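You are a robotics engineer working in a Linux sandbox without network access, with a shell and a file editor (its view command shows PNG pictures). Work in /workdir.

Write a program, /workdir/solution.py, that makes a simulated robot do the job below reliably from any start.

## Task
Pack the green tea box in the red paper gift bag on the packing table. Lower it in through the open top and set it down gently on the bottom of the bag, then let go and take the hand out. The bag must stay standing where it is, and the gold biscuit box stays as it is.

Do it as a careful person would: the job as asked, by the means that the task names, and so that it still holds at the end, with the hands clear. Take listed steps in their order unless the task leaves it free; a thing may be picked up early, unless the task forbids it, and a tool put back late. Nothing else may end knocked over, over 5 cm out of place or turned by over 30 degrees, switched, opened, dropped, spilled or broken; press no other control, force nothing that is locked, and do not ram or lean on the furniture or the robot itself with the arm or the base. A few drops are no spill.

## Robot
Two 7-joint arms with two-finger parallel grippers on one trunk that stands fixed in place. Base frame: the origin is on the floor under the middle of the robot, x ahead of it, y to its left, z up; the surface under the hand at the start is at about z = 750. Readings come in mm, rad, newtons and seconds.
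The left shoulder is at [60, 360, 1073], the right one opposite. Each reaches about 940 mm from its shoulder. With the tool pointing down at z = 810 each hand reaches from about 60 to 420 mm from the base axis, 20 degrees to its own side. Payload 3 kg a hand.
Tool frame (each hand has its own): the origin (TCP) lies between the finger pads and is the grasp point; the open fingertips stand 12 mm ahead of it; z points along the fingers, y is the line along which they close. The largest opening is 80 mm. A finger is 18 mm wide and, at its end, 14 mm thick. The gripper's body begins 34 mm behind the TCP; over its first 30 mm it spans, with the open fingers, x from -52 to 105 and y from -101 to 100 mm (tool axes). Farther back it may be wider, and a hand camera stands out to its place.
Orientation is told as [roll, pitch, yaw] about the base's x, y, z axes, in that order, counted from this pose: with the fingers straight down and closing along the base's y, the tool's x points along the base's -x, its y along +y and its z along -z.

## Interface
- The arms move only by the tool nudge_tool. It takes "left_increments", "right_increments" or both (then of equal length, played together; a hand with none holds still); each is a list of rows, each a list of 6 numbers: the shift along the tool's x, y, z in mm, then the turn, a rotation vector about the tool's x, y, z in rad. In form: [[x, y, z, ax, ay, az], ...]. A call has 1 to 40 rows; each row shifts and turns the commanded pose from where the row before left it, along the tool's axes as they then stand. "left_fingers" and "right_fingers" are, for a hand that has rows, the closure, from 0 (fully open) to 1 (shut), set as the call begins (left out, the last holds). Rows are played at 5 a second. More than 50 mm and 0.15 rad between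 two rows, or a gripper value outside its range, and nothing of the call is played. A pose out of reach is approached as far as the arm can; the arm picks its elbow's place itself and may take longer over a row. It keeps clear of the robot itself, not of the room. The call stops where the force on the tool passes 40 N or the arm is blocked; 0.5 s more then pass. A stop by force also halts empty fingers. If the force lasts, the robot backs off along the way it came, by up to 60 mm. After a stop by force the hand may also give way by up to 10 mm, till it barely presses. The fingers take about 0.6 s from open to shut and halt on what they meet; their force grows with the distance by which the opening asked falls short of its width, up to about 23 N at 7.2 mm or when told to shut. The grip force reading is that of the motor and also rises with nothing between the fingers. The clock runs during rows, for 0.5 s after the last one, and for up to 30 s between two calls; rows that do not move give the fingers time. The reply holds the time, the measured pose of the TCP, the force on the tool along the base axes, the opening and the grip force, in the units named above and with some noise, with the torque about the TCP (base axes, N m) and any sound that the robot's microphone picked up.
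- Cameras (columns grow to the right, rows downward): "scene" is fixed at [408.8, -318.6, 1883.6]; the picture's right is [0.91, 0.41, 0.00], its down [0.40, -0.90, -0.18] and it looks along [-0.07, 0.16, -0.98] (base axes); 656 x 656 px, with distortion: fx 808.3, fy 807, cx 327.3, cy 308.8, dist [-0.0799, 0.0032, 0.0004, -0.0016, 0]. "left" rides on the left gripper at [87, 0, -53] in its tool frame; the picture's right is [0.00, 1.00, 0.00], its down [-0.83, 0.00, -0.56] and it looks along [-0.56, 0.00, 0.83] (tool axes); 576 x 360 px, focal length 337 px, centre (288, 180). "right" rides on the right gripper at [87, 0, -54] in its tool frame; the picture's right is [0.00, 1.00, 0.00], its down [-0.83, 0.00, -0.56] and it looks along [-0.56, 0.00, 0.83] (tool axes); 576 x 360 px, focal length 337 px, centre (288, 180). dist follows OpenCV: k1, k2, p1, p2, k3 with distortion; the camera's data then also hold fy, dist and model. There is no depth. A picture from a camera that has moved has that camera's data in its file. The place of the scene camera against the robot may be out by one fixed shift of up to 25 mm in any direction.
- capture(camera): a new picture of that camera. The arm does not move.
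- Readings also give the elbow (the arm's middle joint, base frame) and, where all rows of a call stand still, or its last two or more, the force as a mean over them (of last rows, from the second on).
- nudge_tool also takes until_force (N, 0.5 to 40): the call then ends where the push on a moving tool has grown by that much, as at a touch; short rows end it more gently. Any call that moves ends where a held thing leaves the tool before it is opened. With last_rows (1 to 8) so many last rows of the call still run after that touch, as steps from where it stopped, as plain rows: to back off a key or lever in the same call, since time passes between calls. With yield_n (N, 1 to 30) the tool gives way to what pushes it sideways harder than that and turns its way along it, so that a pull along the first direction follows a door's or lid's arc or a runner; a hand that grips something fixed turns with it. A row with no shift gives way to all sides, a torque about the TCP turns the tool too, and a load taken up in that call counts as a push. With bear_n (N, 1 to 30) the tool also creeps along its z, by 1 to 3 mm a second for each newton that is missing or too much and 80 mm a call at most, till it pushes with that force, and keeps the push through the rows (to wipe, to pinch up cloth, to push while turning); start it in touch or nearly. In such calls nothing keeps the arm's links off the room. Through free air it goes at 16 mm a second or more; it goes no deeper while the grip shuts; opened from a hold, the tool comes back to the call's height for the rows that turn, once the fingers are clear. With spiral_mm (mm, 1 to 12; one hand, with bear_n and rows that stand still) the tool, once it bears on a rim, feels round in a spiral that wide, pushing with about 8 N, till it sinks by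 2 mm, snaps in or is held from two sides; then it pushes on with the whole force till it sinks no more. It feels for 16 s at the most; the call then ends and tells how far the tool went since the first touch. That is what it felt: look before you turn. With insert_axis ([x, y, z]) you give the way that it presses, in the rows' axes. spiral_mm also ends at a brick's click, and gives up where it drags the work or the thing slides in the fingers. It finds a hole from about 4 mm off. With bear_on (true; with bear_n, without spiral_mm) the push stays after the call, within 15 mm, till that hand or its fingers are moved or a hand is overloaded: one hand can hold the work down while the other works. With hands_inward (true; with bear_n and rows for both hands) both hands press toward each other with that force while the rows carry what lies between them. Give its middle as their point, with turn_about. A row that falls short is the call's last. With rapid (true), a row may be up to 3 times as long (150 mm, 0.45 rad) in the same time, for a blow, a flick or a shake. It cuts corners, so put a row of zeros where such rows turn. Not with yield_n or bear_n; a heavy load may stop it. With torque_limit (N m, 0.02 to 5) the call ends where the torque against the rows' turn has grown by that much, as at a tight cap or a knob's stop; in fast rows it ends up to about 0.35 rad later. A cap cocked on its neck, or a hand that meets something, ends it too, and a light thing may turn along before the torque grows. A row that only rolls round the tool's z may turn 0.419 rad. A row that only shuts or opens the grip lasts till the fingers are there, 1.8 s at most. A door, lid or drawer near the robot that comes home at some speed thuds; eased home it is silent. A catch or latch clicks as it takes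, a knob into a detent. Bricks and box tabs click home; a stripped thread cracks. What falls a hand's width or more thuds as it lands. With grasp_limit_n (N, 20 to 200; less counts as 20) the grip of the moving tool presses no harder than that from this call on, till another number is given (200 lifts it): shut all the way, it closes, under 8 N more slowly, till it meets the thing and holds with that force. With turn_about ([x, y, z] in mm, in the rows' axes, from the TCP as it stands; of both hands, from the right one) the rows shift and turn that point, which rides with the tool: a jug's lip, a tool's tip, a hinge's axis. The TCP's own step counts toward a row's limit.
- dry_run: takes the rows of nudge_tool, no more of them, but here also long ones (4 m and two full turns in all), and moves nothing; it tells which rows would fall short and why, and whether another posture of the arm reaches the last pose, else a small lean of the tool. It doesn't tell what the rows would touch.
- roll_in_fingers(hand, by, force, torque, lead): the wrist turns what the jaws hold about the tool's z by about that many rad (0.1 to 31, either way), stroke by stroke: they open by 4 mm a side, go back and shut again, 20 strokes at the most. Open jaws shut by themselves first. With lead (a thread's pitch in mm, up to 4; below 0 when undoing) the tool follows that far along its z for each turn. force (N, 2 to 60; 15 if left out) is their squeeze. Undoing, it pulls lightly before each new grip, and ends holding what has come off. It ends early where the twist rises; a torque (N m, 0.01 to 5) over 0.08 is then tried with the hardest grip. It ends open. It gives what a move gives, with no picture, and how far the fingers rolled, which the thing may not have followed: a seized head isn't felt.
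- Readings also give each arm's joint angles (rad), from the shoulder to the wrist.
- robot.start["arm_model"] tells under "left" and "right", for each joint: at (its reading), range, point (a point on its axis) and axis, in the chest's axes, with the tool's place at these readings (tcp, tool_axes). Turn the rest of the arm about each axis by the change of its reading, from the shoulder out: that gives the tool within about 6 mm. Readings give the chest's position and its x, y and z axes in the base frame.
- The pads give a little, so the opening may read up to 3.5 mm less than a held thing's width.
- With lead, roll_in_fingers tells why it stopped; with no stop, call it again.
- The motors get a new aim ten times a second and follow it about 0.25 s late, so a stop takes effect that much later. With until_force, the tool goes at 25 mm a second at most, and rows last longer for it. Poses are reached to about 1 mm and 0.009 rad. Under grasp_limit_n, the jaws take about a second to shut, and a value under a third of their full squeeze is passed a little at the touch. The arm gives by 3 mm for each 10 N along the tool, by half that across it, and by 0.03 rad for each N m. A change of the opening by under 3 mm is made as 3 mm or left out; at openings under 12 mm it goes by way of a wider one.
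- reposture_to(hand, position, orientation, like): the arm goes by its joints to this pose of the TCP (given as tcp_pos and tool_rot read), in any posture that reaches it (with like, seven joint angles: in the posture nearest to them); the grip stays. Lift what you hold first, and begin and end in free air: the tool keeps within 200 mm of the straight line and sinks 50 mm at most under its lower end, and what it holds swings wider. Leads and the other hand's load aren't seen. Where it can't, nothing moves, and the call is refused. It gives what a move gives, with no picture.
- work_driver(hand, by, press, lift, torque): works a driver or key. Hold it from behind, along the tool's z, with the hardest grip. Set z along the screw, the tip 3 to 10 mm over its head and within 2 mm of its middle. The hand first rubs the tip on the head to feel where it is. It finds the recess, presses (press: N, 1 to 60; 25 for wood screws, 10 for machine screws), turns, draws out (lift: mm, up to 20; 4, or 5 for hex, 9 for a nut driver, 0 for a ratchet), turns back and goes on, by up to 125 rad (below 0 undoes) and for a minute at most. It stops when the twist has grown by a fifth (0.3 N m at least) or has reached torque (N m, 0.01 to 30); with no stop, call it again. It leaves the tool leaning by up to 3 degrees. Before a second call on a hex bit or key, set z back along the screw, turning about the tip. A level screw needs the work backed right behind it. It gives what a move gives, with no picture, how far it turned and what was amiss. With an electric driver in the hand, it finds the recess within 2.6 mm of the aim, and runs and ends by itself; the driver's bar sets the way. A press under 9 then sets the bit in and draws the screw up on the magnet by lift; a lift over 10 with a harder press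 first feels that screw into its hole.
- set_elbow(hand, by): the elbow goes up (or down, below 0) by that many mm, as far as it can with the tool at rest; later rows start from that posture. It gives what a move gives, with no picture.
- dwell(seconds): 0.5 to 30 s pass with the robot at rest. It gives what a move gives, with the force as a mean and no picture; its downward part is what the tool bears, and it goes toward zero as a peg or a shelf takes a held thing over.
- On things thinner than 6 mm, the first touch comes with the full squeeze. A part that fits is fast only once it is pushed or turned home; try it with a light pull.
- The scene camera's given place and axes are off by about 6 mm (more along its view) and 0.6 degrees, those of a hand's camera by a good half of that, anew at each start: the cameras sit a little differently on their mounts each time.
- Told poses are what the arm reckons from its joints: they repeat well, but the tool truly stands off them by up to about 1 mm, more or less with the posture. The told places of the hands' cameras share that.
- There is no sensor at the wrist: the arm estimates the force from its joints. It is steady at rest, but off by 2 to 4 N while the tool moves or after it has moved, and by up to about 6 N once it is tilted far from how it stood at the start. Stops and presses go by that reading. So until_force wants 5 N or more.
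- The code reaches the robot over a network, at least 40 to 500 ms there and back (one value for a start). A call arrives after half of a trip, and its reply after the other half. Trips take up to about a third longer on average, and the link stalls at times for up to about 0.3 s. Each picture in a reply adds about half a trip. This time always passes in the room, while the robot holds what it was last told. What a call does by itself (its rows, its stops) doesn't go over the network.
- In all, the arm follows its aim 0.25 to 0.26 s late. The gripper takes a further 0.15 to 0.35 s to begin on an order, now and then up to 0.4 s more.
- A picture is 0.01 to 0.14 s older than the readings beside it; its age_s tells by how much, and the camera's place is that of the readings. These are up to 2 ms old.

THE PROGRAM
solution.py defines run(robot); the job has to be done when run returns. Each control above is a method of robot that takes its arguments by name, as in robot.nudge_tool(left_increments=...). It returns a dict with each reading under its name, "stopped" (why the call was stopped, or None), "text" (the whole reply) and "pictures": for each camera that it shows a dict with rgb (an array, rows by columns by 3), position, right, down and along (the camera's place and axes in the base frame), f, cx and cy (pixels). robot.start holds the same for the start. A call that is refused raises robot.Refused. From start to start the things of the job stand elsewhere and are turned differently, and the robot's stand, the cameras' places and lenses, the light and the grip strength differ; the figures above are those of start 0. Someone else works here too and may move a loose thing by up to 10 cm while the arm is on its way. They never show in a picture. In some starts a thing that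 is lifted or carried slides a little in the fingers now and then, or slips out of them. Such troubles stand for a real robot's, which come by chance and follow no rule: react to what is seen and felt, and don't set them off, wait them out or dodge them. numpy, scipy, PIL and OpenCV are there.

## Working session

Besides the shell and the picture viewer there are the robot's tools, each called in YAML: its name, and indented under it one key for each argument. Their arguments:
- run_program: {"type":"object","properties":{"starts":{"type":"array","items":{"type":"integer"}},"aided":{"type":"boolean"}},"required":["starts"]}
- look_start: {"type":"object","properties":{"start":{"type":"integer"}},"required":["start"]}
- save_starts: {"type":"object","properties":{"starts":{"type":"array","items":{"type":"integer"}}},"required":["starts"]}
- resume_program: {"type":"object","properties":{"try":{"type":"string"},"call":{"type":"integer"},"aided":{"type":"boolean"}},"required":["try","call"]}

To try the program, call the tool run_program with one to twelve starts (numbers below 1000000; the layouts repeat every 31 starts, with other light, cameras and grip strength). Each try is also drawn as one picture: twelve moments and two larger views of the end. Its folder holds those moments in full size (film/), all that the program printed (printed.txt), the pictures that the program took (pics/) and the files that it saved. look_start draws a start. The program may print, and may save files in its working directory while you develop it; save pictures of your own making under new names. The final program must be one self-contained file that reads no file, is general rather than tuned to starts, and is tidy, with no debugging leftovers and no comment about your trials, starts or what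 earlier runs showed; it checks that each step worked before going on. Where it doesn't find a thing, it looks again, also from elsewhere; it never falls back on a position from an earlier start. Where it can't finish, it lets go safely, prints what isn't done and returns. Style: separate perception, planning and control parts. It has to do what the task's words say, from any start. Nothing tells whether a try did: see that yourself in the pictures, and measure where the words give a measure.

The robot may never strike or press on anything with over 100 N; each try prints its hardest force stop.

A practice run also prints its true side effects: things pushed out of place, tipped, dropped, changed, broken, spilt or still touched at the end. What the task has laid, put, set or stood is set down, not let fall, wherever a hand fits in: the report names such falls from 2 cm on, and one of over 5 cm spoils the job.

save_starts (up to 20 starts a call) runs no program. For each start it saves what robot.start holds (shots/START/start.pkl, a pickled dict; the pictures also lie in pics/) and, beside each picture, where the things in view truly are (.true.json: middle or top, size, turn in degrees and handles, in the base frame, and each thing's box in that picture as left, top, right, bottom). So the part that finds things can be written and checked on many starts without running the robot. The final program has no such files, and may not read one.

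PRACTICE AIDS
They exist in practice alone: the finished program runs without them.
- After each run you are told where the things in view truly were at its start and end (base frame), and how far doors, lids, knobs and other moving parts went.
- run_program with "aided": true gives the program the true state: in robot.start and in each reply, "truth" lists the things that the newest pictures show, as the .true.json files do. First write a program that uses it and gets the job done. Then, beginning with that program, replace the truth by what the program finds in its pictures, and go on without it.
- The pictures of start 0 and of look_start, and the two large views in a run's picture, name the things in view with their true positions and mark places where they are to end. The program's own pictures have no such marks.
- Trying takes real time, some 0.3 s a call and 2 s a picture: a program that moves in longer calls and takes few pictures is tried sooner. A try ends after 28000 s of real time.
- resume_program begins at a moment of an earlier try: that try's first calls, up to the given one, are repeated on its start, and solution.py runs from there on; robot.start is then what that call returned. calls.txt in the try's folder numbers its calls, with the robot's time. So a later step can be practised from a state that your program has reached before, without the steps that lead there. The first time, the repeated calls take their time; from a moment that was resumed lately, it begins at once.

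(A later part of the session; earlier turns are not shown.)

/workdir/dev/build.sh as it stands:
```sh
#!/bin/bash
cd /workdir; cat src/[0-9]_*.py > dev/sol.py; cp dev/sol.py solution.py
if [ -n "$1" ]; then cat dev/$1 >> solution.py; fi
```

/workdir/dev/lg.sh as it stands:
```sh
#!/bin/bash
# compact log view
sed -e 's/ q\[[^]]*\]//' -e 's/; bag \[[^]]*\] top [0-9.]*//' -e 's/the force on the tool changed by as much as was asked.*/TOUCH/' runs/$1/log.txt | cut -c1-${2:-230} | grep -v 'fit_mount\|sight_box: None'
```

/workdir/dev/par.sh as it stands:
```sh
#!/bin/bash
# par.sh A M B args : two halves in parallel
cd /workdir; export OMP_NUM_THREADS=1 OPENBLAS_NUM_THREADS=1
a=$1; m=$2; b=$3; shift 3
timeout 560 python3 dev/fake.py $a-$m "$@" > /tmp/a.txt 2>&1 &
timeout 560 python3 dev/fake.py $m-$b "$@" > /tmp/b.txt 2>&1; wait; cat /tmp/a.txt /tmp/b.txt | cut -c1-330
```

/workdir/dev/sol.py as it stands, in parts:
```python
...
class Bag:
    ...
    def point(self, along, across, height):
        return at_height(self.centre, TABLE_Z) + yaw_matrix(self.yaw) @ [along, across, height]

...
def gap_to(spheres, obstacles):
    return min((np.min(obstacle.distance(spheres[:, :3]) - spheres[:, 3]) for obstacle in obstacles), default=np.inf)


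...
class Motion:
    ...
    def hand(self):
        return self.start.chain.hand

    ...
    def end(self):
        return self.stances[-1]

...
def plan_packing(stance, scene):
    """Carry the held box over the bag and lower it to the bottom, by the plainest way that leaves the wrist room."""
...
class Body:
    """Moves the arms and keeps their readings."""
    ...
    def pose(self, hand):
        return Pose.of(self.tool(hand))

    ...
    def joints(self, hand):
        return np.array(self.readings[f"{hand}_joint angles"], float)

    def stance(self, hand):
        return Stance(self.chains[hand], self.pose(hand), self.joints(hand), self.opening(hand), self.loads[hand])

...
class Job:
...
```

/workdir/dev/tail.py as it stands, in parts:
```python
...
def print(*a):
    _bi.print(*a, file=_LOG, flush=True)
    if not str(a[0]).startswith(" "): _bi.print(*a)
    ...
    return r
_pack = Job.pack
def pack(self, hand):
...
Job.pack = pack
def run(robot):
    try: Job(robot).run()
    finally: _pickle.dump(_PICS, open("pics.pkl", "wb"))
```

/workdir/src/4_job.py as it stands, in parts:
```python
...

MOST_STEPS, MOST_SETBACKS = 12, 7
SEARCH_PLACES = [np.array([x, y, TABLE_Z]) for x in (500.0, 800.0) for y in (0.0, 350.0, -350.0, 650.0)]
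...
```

```bash
cd /workdir && sed -i 's/^MOST_STEPS, MOST_SETBACKS = 12, 7/MOST_STEPS, MOST_SETBACKS = 12, 7/' src/4_job.py && sed -i 's/^OUT=\[\]/OUT=[]; sol.MOST_SETBACKS=2/' dev/fake.py && time bash dev/par.sh 0 16 31 1 s
```

```text
 0 [355. -57.] y59 h90: Move r ln0 o0 w70 g14 5s | (up341 d285) | Move r ln-45 o45 w70 g19 4s | (up150 d147) | Pack r ln22 o28 w70 g17 3s | rep0.9 | OK 17s
 1 [690. 450.] y-45 h90: rep0.6 | Move l ln-35 o45 w70 g10 9s | (up150 d58) | Pack l ln22 o28 w70 g92 6s | rep2.5 | OK 24s
 2 [ 518. -130.] y-41 h90: Move r ln-35 o45 w70 g13 2s | (up20 d11) | Pack r ln22 o28 w70 g21 2s | OK 9s
 3 [629. 403.] y73 h90: Move l ln-45 o45 w70 g20 1s | (up20 d20) | Pack l ln22 o28 w70 g60 1s | OK 2s
 4 [421.   1.] y-58 h90: Move r ln-35 o45 w70 g15 3s | (up20 d50) | Pack r ln22 o28 w70 g58 3s | OK 10s
 5 [646. 399.] y39 h90: Move l ln-35 o45 w70 g11 3s | (up20 d59) | Pack l ln22 o28 w70 g60 0s | OK 4s
 6 [822.  73.] y56 h90: Setback: no arm finds a way to take the box into the bag. | Setback: no arm finds a way to take the box into the bag. | Not done: the tea box is not packed in the bag. 227s
 7 [441. 377.] y67 h90: Move l ln-35 o35 w54 g4 3s | (up150 d218) | Move l ln-45 o45 w70 g32 1s | (up20 d65) | Pack l ln22 o28 w70 g88 0s | OK 6s
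 8 [389.  49.] y30 h90: Move r ln0 o0 w70 g47 4s | (up20 d45) | Move l ln-35 o45 w70 g20 3s | (up20 d48) | Pack r ln22 o28 w70 g38 3s | rep0.9 | OK 17s
 9 [727. 103.] y-59 h90: Move l ln0 o18 w70 g33 6s | (up20 d141) | Move l ln-45 o45 w70 g25 4s | (up20 d87) | Pack r ln22 o28 w70 g22 3s | OK 18s
10 [737. 330.] y39 h90: Move l ln0 o35 w70 g13 8s | (up150 d216) | Move l ln-55 o45 w70 g22 3s | (up20 d48) | Pack l ln22 o28 w70 g50 1s | OK 13s
11 [ 469. -116.] y23 h90: Move r ln-20 o0 w54 g13 4s | (up20 d73) | Move r ln-35 o45 w70 g22 3s | (up20 d152) | Pack r ln22 o28 w70 g37 3s | OK 16s
12 [435.  41.] y-55 h90: Move r ln-35 o45 w70 g7 3s | (up20 d16) | Pack r ln22 o28 w70 g31 3s | OK 12s
13 [649. 111.] y58 h90: Move l ln-45 o45 w70 g68 6s | (up341 d263) | Pack r ln22 o28 w70 g59 4s | OK 15s
14 [407. -40.] y-2 h90: Move r ln-35 o45 w70 g12 5s | (up150 d137) | Pack r ln22 o28 w70 g41 4s | OK 14s
15 [527. -50.] y38 h90: Move l ln-45 o45 w70 g13 6s | (up341 d78) | Pack r ln22 o28 w70 g62 4s | OK 15s
16 [628. 329.] y24 h90: Move l ln0 o18 w70 g17 9s | (up20 d101) | Move l ln-35 o45 w70 g26 3s | (up341 d40) | Pack l ln22 o28 w70 g76 0s | OK 13s
17 [653.  31.] y62 h90: Move l ln-45 o45 w70 g55 6s | (up341 d259) | Pack r ln22 o28 w70 g63 3s | OK 14s
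18 [711.  91.] y-69 h90: Move l ln-45 o45 w70 g72 5s | (up341 d198) | Pack r ln22 o28 w70 g19 1s | OK 12s
19 [515. 293.] y10 h90: Setback: no arm finds a way to take the box into the bag. | Setback: no arm finds a way to take the box into the bag. | Not done: the tea box is not packed in the bag. 11s
20 [ 355. -126.] y56 h90: Move r ln0 o-18 w70 g8 3s | (up150 d270) | Move r ln-35 o45 w70 g18 4s | (up150 d141) | Pack r ln22 o28 w70 g18 3s | rep0.8 | OK 16s
real	9m20.017s
user	16m4.157s
sys	0m1.244s
```

```bash
cd /workdir && python3 - <<'E'
p='dev/tail.py'; s=open(p).read()
a=s.index("_pack = Job.pack"); b=s.index("def run(robot):")
s=s[:a]+'''_hover = Job.hover_over_bag
def hover(self, hand):
    p = plan_packing(self.body.stance(hand), self.scene)
    if p: print(f"    entry side {p.entry.side} tw{np.degrees(p.entry.twist):.0f} ease{np.degrees(p.entry.ease):.0f} rim{p.rim_gap:.1f} q{np.round(p.descent.end.joints, 2).tolist()}")
    return _hover(self, hand)
Job.hover_over_bag = hover
_choose = Job.choose_step
def choose(self):
    st = _choose(self)
    if isinstance(st, Push): print(f"{'tip' if len(st.stroke.waypoints) > 6 else 'drag'} {st.stroke.hand[0]} gap{gap_to(st.stroke.spheres, self.scene.bystanders):.0f}")
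    else:
        g = st.pick.grip
        print(f"{type(st).__name__} h{self.scene.tea.size[2]:.0f} {st.pick.approach.hand[0]} ln{np.degrees(g.lean):.0f} o{g.offset:.0f} w{g.opening:.0f} gap{gap_to(st.pick.descent.spheres, self.scene.bystanders):.0f}" + (f" to {st.pose.point[:2]}" if isinstance(st, Move) else ""))
    return st
Job.choose_step = choose
_assume = Body.assume
def assume(self, st):
    h = st.chain.hand; q = self.joints(h); _assume(self, st)
    if np.abs(st.joints - q).max() > 0.1: print(f"  reposture {h} {np.round(q, 2).tolist()} -> {np.round(self.joints(h), 2).tolist()} asked {np.round(st.joints, 2).tolist()} t{self.readings['time']}")
Body.assume = assume
'''+s[b:]
open(p,'w').write(s)
E
bash dev/build.sh tail.py
```

```text
(no output)
```

run_program:
  starts: [1,2,7,9,12,13,14,15,16,17,18,19]
  aided: true

```text
start 1: the program ran to its end; ended at 284 s after 90 calls; force stops 0; side effects: none; picture: runs/029_start1/film.png
truly, at the start (base frame, mm): tea box middle [813.0, 361.0, 815.0], turned -135.0 degrees; red gift bag middle [743.0, 35.0, 883.0]; red cord middle [701.0, 83.0, 1009.0]
truly, at the end (base frame, mm): tea box middle [813.0, 361.0, 815.0], turned -135.0 degrees; red gift bag middle [743.0, 35.0, 883.0]; red cord middle [701.0, 83.0, 1009.0]; biscuit box middle [919.0, 255.0, 815.0], turned -135.0 degrees
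Setback: no arm finds a way to take the box into the bag.
Setback: no arm finds a way to take the box into the bag.
Setback: no arm finds a way to take the box into the bag.
Setback: no arm finds a way to take the box into the bag.
Setback: no arm finds a way to take the box into the bag.
Setback: no arm finds a way to take the box into the bag.
Setback: no arm finds a way to take the box into the bag.
Not done: the tea box is not packed in the bag.

start 2: the program ran to its end; ended at 204 s after 71 calls; force stops 0; side effects: none; picture: runs/029_start2/film.png
truly, at the start (base frame, mm): tea box middle [479.0, -167.0, 815.0], turned -75.0 degrees; red gift bag middle [501.0, -400.0, 883.0]; red cord middle [437.0, -396.0, 1009.0]; red cord middle [582.0, -405.0, 928.0]
truly, at the end (base frame, mm): tea box middle [482.0, -451.0, 816.0], turned 2.0 degrees; red gift bag middle [502.0, -400.0, 883.0]; red cord middle [438.0, -396.0, 1010.0]; red cord middle [583.0, -404.0, 928.0]
Move h130 r ln-50 o18 w70 gap37 to [504.5 -80.9]
Pack h130 r ln22 o28 w70 gap22
Setback: the box slipped out of the fingers.
Move h90 r ln-45 o45 w70 gap22 to [392.3 -54.3]
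Pack h130 r ln22 o28 w70 gap54
The tea box is in the bag.

start 7: the program ran to its end; ended at 88 s after 27 calls; force stops 0; side effects: none; picture: runs/029_start7/film.png
truly, at the start (base frame, mm): tea box middle [378.0, 330.0, 815.0], turned -90.0 degrees; red gift bag middle [501.0, 50.0, 883.0]; red cord middle [437.0, 54.0, 1009.0]
truly, at the end (base frame, mm): tea box middle [482.0, 0.0, 816.0], turned 2.0 degrees; red gift bag middle [501.0, 50.0, 883.0]; red cord middle [436.0, 55.0, 1010.0]; red cord middle [582.0, 45.0, 928.0]
Pack h130 r ln22 o28 w70 gap18
The tea box is in the bag.

start 9: the program ran to its end; ended at 143 s after 44 calls; force stops 0; side effects: none; picture: runs/029_start9/film.png
truly, at the start (base frame, mm): tea box middle [638.0, 140.0, 815.0], turned -45.0 degrees; red gift bag middle [501.0, -400.0, 883.0]; red cord middle [437.0, -396.0, 1009.0]
truly, at the end (base frame, mm): tea box middle [491.0, -343.0, 816.0], turned 172.0 degrees; red gift bag middle [502.0, -400.0, 883.0]; red cord middle [438.0, -396.0, 1009.0]
Move h130 r ln0 o0 w70 gap76 to [580.  90.]
Pack h130 r ln22 o28 w70 gap59
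The tea box is in the bag.

start 12: the program ran to its end; ended at 123 s after 41 calls; force stops 0; side effects: none; picture: runs/029_start12/film.png
truly, at the start (base frame, mm): tea box middle [470.0, -90.0, 815.0], turned -94.0 degrees; red gift bag middle [501.0, -350.0, 883.0]; red cord middle [437.0, -346.0, 1009.0]
truly, at the end (base frame, mm): tea box middle [483.0, -295.0, 816.0], turned -8.0 degrees; red gift bag middle [501.0, -350.0, 883.0]; red cord middle [436.0, -347.0, 1009.0]
Move h130 l ln0 o0 w54 gap1 to [400. -30.]
Pack h130 r ln22 o28 w70 gap35
The tea box is in the bag.

start 13: the program ran to its end; ended at 88 s after 23 calls; force stops 0; side effects: none; picture: runs/029_start13/film.png
truly, at the start (base frame, mm): tea box middle [634.0, 85.0, 815.0], turned -143.0 degrees; red gift bag middle [501.0, -300.0, 883.0]; red cord middle [437.0, -296.0, 1009.0]
truly, at the end (base frame, mm): tea box middle [487.0, -244.0, 816.0], turned -6.0 degrees; red gift bag middle [501.0, -300.0, 883.0]; red cord middle [437.0, -297.0, 1009.0]
Pack h130 r ln22 o28 w70 gap34
The tea box is in the bag.

start 14: the program ran to its end; ended at 118 s after 38 calls; force stops 0; side effects: none; picture: runs/029_start14/film.png
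truly, at the start (base frame, mm): tea box middle [480.0, -5.0, 815.0], turned -148.0 degrees; red gift bag middle [501.0, -350.0, 883.0]; red cord middle [437.0, -346.0, 1009.0]
truly, at the end (base frame, mm): tea box middle [488.0, -295.0, 816.0], turned 171.0 degrees; red gift bag middle [501.0, -350.0, 883.0]; red cord middle [437.0, -347.0, 1009.0]
Pack h130 r ln22 o28 w70 gap55
Setback: the box slipped out of the fingers.
Pack h130 r ln22 o28 w70 gap61
The tea box is in the bag.

start 15: the program ran to its end; ended at 86 s after 26 calls; force stops 0; side effects: none; picture: runs/029_start15/film.png
truly, at the start (base frame, mm): tea box middle [582.0, 55.0, 815.0], turned 124.0 degrees; red gift bag middle [501.0, -350.0, 883.0]; red cord middle [437.0, -346.0, 1009.0]; red cord middle [582.0, -355.0, 928.0]
truly, at the end (base frame, mm): tea box middle [489.0, -294.0, 816.0], turned 172.0 degrees; red gift bag middle [501.0, -350.0, 883.0]; red cord middle [436.0, -346.0, 1009.0]; red cord middle [582.0, -355.0, 928.0]
Pack h130 r ln22 o28 w70 gap59
The tea box is in the bag.

start 16: the program ran to its end; ended at 93 s after 26 calls; force stops 0; side effects: none; picture: runs/029_start16/film.png
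truly, at the start (base frame, mm): tea box middle [584.0, 335.0, 815.0], turned -165.0 degrees; red gift bag middle [501.0, -50.0, 883.0]; red cord middle [437.0, -46.0, 1009.0]
truly, at the end (base frame, mm): tea box middle [483.0, -103.0, 816.0], turned 2.0 degrees; red gift bag middle [501.0, -50.0, 883.0]; red cord middle [437.0, -46.0, 1010.0]
Pack h130 l ln22 o28 w54 gap18
The tea box is in the bag.

start 17: the program ran to its end; ended at 232 s after 82 calls; force stops 0; side effects: none; picture: runs/029_start17/film.png
truly, at the start (base frame, mm): tea box middle [589.0, -96.0, 815.0], turned -111.0 degrees; red gift bag middle [501.0, -350.0, 883.0]; red cord middle [437.0, -346.0, 1009.0]
truly, at the end (base frame, mm): tea box middle [487.0, -294.0, 816.0], turned 172.0 degrees; red gift bag middle [502.0, -350.0, 883.0]; red cord middle [437.0, -347.0, 1009.0]
Move h130 r ln-20 o18 w70 gap12 to [542.7 -43.5]
Move h130 r ln0 o-18 w70 gap15 to [533.3 -23.2]
Pack h130 r ln22 o28 w70 gap19
Setback: the box slipped out of the fingers.
Pack h130 r ln22 o28 w70 gap20
Setback: the box slipped out of the fingers.
Pack h130 r ln22 o28 w70 gap18
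The tea box is in the bag.

start 18: the program ran to its end; ended at 82 s after 25 calls; force stops 0; side effects: none; picture: runs/029_start18/film.png
truly, at the start (base frame, mm): tea box middle [567.0, 50.0, 815.0], turned 155.0 degrees; red gift bag middle [501.0, -300.0, 883.0]; red cord middle [437.0, -296.0, 1009.0]
truly, at the end (base frame, mm): tea box middle [487.0, -244.0, 816.0], turned 172.0 degrees; red gift bag middle [501.0, -300.0, 883.0]; red cord middle [437.0, -296.0, 1009.0]
Pack h130 r ln22 o28 w70 gap39
The tea box is in the bag.

start 19: the program ran to its end; ended at 131 s after 42 calls; force stops 0; side effects: none; picture: runs/029_start19/film.png
truly, at the start (base frame, mm): tea box middle [493.0, 326.0, 815.0], turned 110.0 degrees; red gift bag middle [501.0, 50.0, 883.0]; red cord middle [437.0, 54.0, 1009.0]
truly, at the end (base frame, mm): tea box middle [488.0, -2.0, 816.0], turned 1.0 degrees; red gift bag middle [502.0, 49.0, 883.0]; red cord middle [438.0, 54.0, 1010.0]
Move h130 l ln-35 o0 w70 gap38 to [490. 360.]
Pack h130 l ln22 o28 w70 gap22
The tea box is in the bag.
```

```bash
cd /workdir; cut -c1-200 runs/029_start1/log.txt | head -40; echo; bash dev/lg.sh 029_start2 170 | sed -n 30,100p
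```

```text
    fit_mount: [ 0.3  3.2 -2.3]
    fit_mount: [-2.9  0.2 -0.1]
    sight_box: tea [799.8 340.3 815. ] y44.7 m0.83 True
    sight_box: tea [826.9 384.6 795. ] y53.4 m0.89 False
    sight_box: tea [809.4 361.5 815. ] y45.3 m0.88 False
    sight_box: gold [904.4 238.3 815. ] y44.7 m0.81 True
    sight_box: gold [ 592.3 -101.4  815. ] y-64.8 m0.54 True
    sight_box: gold [563.   41.1 815. ] y42.2 m0.52 True
  reposture left [0.02, -0.45, 0.05, 1.99, 0.02, 1.6, 0.07] -> [-0.58, -0.53, 0.48, 1.99, 0.24, 1.62, -0.14] asked [-0.6, -0.53, 0.5, 1.98, 0.25, 1.63, -0.15] t6.6
  t15 l 38r [ 669.8   93.  1251.5] hd-50 ln-38 w80.0 F[0.1, 3.3, 1.1] q[-1.04, 0.58, 1.68, 1.79, -0.47, 0.8, -3.32]  
  pic0 left TRUE tea [813.0, 361.0, 815.0] y-135.0 t0; bag [742.5  35.2 750. ] top 1051.0
    fit_rim: [ 745.8   34.3 1046. ] y41.8 m0.96 len965 ends260
    sight_box: None
  t20 l 20r [ 760.8  301.  1193.1] hd44 ln-26 w80.0 F[-0.6, 1.8, 0.8] q[-0.54, 0.43, 0.91, 1.43, -0.77, 1.28, -1.9]  
  pic1 left TRUE tea [813.0, 361.0, 815.0] y-135.0 t0; bag [742.5  35.2 750. ] top 1051.0
    sight_box: tea [815.  363.4 815. ] y44.9 m0.95 True
    sight_box: gold [919.5 258.2 815. ] y44.6 m0.90 True
  t29 l 14r [ 865.6  364.  1159.6] hd-0 ln-38 w80.0 F[-1.3, 3.4, 0.2] q[-0.72, 0.73, 1.02, 1.36, -0.88, 0.77, -2.72]  
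  pic2 left TRUE tea [813.0, 361.0, 815.0] y-135.0 t0; bag [742.5  35.2 750. ] top 1051.0
  t32 l 8r [ 760.1  543.  1178.3] hd-0 ln-26 w80.0 F[-2.3, 2.6, -1.7] q[-1.25, 0.61, 1.26, 1.55, -0.61, 0.97, -3.08]  
  pic3 left TRUE tea [813.0, 361.0, 815.0] y-135.0 t0; bag [742.5  35.2 750. ] top 1051.0
  t35 l 14r [ 580.5  362.9 1178.5] hd0 ln-26 w80.0 F[-2.9, 4.2, -0.4] q[-2.12, 0.6, 2.26, 2.29, -0.68, 0.89, -2.67]  
  pic4 left TRUE tea [813.0, 361.0, 815.0] y-135.0 t0; bag [742.5  35.2 750. ] top 1051.0
  t39 l 14r [ 760.5  183.1 1177.5] hd0 ln-26 w80.0 F[-1.5, 3.7, -1.3] q[-2.03, -0.46, 2.11, 1.57, 0.38, 0.9, -3.1]  
  pic5 left TRUE tea [813.0, 361.0, 815.0] y-135.0 t0; bag [742.5  35.2 750. ] top 1051.0
Setback: no arm finds a way to take the box into the bag.
  t51 l 14r [ 709.5   74.5 1269.9] hd-49 ln-26 w80.0 F[-2.1, 2.9, 0.9] q[-0.52, 0.5, 1.2, 1.35, -0.37, 1.16, -3.38]  
  pic6 left TRUE tea [813.0, 361.0, 815.0] y-135.0 t0; bag [742.5  35.2 750. ] top 1051.0
    fit_rim: [ 746.2   34.6 1046. ] y41.8 m0.94 len945 ends235
    sight_box: tea [807.2 339.9 815. ] y0.0 m0.31 False
  t56 l 20r [ 774.9  325.4 1193.7] hd45 ln-25 w80.0 F[-1.3, 1.8, 1.3] q[-0.41, 0.42, 0.7, 1.38, -0.67, 1.24, -1.99]  
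  pic7 left TRUE tea [813.0, 361.0, 815.0] y-135.0 t0; bag [742.5  35.2 750. ] top 1051.0
    sight_box: tea [815.1 363.7 815. ] y45.0 m0.95 True
    sight_box: gold [919.6 258.4 815. ] y44.8 m0.91 True
  t65 l 14r [ 866.4  363.8 1159.4] hd0 ln-38 w80.0 F[-2.6, 2.4, -0.1] q[-0.63, 0.65, 0.85, 1.38, -0.71, 0.7, -2.78]  
  pic8 left TRUE tea [813.0, 361.0, 815.0] y-135.0 t0; bag [742.5  35.2 750. ] top 1051.0
  t68 l 8r [ 759.3  543.5 1178.9] hd-0 ln-26 w80.0 F[-2.2, 2.1, -0.6] q[-1.13, 0.47, 1.05, 1.57, -0.39, 0.9, -3.19]  
  pic9 left TRUE tea [813.0, 361.0, 815.0] y-135.0 t0; bag [742.5  35.2 750. ] top 1051.0
  t77 l 40r [ 644.   428.2 1177.5] hd-109 ln-26 w80.0 F[-1.0, 3.7, 2.5] q[-0.63, 0.26, 0.45, 1.49, 0.28, 1.64, 1.04]  
  t78 l 4r [ 634.9  418.5 1177.4] hd-90 ln-26 w80.0 F[0.4, 2.6, -0.4] q[-0.64, 0.11, 0.42, 1.69, 0.4, 1.46, 1.28]  

  t45 r 21r [505.2 -81.  882.2] hd-31 ln-49 w44.2 F[0.6, 0.0, -3.7]  
  pic5 right TRUE tea [519.0, -90.0, 832.0] y-31.0 t1
    sight_held_box: d[-0.5 -0.9  0.6] swing-1.7
  t49 r 12r [505.1 -80.8 866.2] hd-31 ln-50 w44.2 F[0.0, 1.3, -0.6]  
  t51 r 4r [504.9 -81.1 865. ] hd-31 ln-49 w56.1 F[1.0, 1.3, -1.8]  
  t52 r 4r [449.3 -49.4 919.9] hd-31 ln-49 w56.1 F[0.7, 0.7, -3.2]  
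  t54 r 6r [ 449.1  -48.6 1103.2] hd-31 ln-49 w56.1 F[1.3, 0.8, -1.8]  
  t57 r 8r [ 474.   -60.4 1193.6] hd-30 ln-26 w56.1 F[0.5, 1.2, -1.2]  
  pic6 right TRUE tea [519.0, -90.0, 815.0] y-31.0 t0
    sight_box: tea [521.7 -88.3 815. ] y-30.6 m0.95 True
    sight_box: gold [ 647.5 -184.3  815. ] y46.9 m0.42 False
  t60 r 8r [ 596.6 -203.7 1194.1] hd-0 ln-25 w56.1 F[1.5, 1.7, -0.4]  
  pic7 right TRUE tea [519.0, -90.0, 815.0] y-31.0 t0
    sight_box: gold [ 651.3 -199.9  815. ] y-88.8 m0.81 True
Pack h130 r ln22 o28 w70 gap22
  t66 r 4r [ 596.4 -203.5 1194.2] hd-0 ln-25 w70.3 F[1.1, 1.6, -0.4]  
  t70 r 17r [525.5 -89.3 949.6] hd-30 ln22 w70.3 F[-0.3, 0.2, 1.4]  
  pic8 right TRUE tea [519.0, -90.0, 815.0] y-31.0 t0
    refit: [522.5 -90.  815. ] y-30.3 m0.87
  t75 r 18r [497.4 -76.1 870.7] hd-31 ln22 w70.3 F[-0.8, 0.3, 1.0]  
  pic9 right TRUE tea [519.0, -90.0, 815.0] y-31.0 t0
    sight_held_box: d[-3.4  0.3  1.8] swing0.3
  t78 r 5r [497.6 -76.4 871.1] hd-31 ln22 w44.2 F[-0.9, 0.4, 1.0]  
  t80 r 5r [498.1 -73.4 930.6] hd-31 ln22 w44.2 F[0.5, -0.9, -2.5]  
  t81 r 12r [ 496.7  -74.1 1051.2] hd-30 ln21 w22.1 F[-1.6, 0.0, 0.4] stopped in row 6 (right hand): the held thing left the tool; the commanded pose is now the measured 
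Setback: the box slipped out of the fingers.
  t84 r 4r [ 496.6  -74.1 1051.3] hd-30 ln22 w56.4 F[-1.2, -0.2, 0.1]  
  t90 r 15r [ 444.8 -397.2 1269.1] hd-3 ln-26 w56.4 F[1.0, 0.3, -1.7]  
  pic10 right TRUE tea [404.0, -19.0, 795.0] y149.0 t90
    fit_rim: [ 503.3 -397.7 1046. ] y86.7 m0.96 len930 ends220
    sight_box: tea [406.7 -17.4 795. ] y-30.5 m0.93 True
  t95 r 14r [ 442.3  -73.9 1194.4] hd-0 ln-25 w56.4 F[1.0, 0.3, -1.2]  
  pic11 right TRUE tea [404.0, -19.0, 795.0] y149.0 t90
    sight_box: tea [407.3 -17.5 795. ] y-30.9 m0.90 True
  t98 r 8r [ 360.6   10.4 1153.2] hd-31 ln-26 w56.4 F[0.2, 1.1, -2.3]  
  pic12 right TRUE tea [404.0, -19.0, 795.0] y149.0 t90
    sight_box: tea [407.1 -18.4 795. ] y-30.6 m0.96 True
    sight_box: gold [475.9 350.6 815. ] y-10.0 m0.50 False
Move h90 r ln-45 o45 w70 gap22 to [392.3 -54.3]
  t104 r 4r [ 360.5   10.2 1153.2] hd-31 ln-26 w70.6 F[0.4, 1.3, -2.3]  
  t107 r 13r [316.2  36.6 878.6] hd-31 ln-45 w70.6 F[0.5, 1.2, -1.9]  
  pic13 right TRUE tea [404.0, -19.0, 795.0] y149.0 t90
    refit: [406.7 -19.3 795. ] y-30.8 m1.00
  t112 r 18r [367.9   3.4 818.2] hd-31 ln-45 w70.6 F[1.4, 1.0, -0.9]  
  pic14 right TRUE tea [404.0, -19.0, 795.0] y149.0 t90
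    sight_held_box: d[-1.6  0.2  1.7] swing0.2
  t115 r 5r [368.    3.4 818.5] hd-31 ln-45 w44.2 F[1.5, 1.2, -1.4]  
  t122 r 33r [393.1 -53.8 875.3] hd14 ln45 w44.2 F[-3.3, -0.4, -3.0]  
  pic15 right TRUE tea [370.0, -60.0, 832.0] y14.0 t0
    sight_held_box: d[-1.1 -0.6  0.9] swing-0.3
  t126 r 15r [392.9 -54.5 858. ] hd14 ln45 w44.2 F[-2.3, -1.6, -0.1] stopped in row 14 (right hand): TOUCH
  t128 r 4r [392.9 -54.5 858. ] hd14 ln45 w56.1 F[-2.3, -1.1, -0.3]  
  t130 r 4r [451.3 -38.5 918. ] hd14 ln45 w56.1 F[-2.5, 1.1, -0.1]  
  t132 r 6r [ 451.8  -39.5 1126.7] hd14 ln45 w56.1 F[-2.0, 0.7, -0.7]  
  t136 r 15r [ 313.9  -74.1 1193.9] hd14 ln-26 w56.1 F[-0.6, -1.2, 0.1]  
  pic16 right TRUE tea [370.0, -61.0, 815.0] y14.0 t0
    sight_box: tea [372.3 -58.1 815. ] y14.0 m0.93 True
    sight_box: gold [ 524.5 -195.7  815. ] y13.4 m0.49 False
Pack h130 r ln22 o28 w70 gap54
  t142 r 4r [ 313.9  -74.1 1194. ] hd14 ln-25 w70.3 F[-0.1, -1.1, -0.5]  
  t146 r 17r [374.4 -57.6 949.2] hd14 ln22 w70.3 F[-0.8, 1.2, 0.8]  
  pic17 right TRUE tea [370.0, -61.0, 815.0] y14.0 t0
    refit: [372.1 -58.9 815. ] y14.4 m0.92
  t151 r 18r [344.7 -64.6 871.3] hd14 ln22 w70.3 F[0.0, 0.2, 0.5]  
  pic18 right TRUE tea [370.0, -61.0, 815.0] y14.0 t0
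    sight_held_box: d[-2.3  0.5  1.6] swing0.3
  t154 r 5r [345.  -64.9 871.4] hd14 ln22 w44.2 F[-0.2, 0.0, 0.7]  
  t155 r 5r [345.7 -65.5 931. ] hd14 ln22 w44.2 F[-1.0, -0.5, -2.7]  
  t158 r 12r [ 343.8  -64.5 1212.3] hd14 ln22 w44.2 F[-2.1, 1.0, -1.8]  
    entry side 1 tw5 ease0 rim-0.0
  t163 r 20r [ 472.1 -452.2 1210.3] hd2 ln22 w44.2 F[-2.4, 0.0, -1.8]  
```

```bash
cd /workdir; ls; ls dev src runs | head -150; wc -l src/*.py
```

```text
dev
pics
runs
shots
solution.py
src
start0
dev:
build.sh
col.py
cord.py
fake.py
fing.py
fing2.py
fing3.py
lay.py
lay_0.pkl
lay_1.pkl
lay_10.pkl
lay_11.pkl
lay_12.pkl
lay_13.pkl
lay_14.pkl
lay_15.pkl
lay_16.pkl
lay_17.pkl
lay_18.pkl
lay_19.pkl
lay_2.pkl
lay_20.pkl
lay_21.pkl
lay_22.pkl
lay_23.pkl
lay_24.pkl
lay_25.pkl
lay_26.pkl
lay_27.pkl
lay_28.pkl
lay_29.pkl
lay_3.pkl
lay_30.pkl
lay_31.pkl
lay_32.pkl
lay_33.pkl
lay_34.pkl
lay_35.pkl
lay_36.pkl
lay_37.pkl
lay_38.pkl
lay_39.pkl
lay_4.pkl
lay_5.pkl
lay_6.pkl
lay_7.pkl
lay_8.pkl
lay_9.pkl
lg.sh
lib0.py
m.png
m2.png
m_left.png
m_right.png
m_scene.png
mont.py
ov.py
ov2.py
ov3.py
ovh.py
par.sh
sol.py
src_v1
src_v2
t_box.py
t_cl.py
t_fit.py
t_gloss.py
t_pk.py
t_plan.py
t_rim.py
t_start.py
tail.py
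tail_flat.py
tail_slip.py
tail_x.py
tr.py
tri.py

runs:
003_start0
004_start0
005_start0
006_start0
007_start0
008_start28
009_start1
010_start1
011_start0
012_start1
012_start10
012_start11
012_start12
012_start2
012_start3
012_start4
012_start5
012_start6
012_start7
012_start8
012_start9
013_start36
013_start4
013_start5
013_start67
014_start2
015_start2
016_start2
017_start2
018_start2
019_start2
020_start2
021_start2
022_start2
023_start2
024_start2
025_start2
026_start2
027_start2
028_start1
029_start1
029_start12
029_start13
029_start14
029_start15
029_start16
029_start17
029_start18
029_start19
029_start2
029_start7
029_start9

src:
0_head.py
1_perception.py
2_planning.py
3_control.py
4_job.py
  185 src/0_head.py
  369 src/1_perception.py
  565 src/2_planning.py
  132 src/3_control.py
  303 src/4_job.py
 1554 total
```

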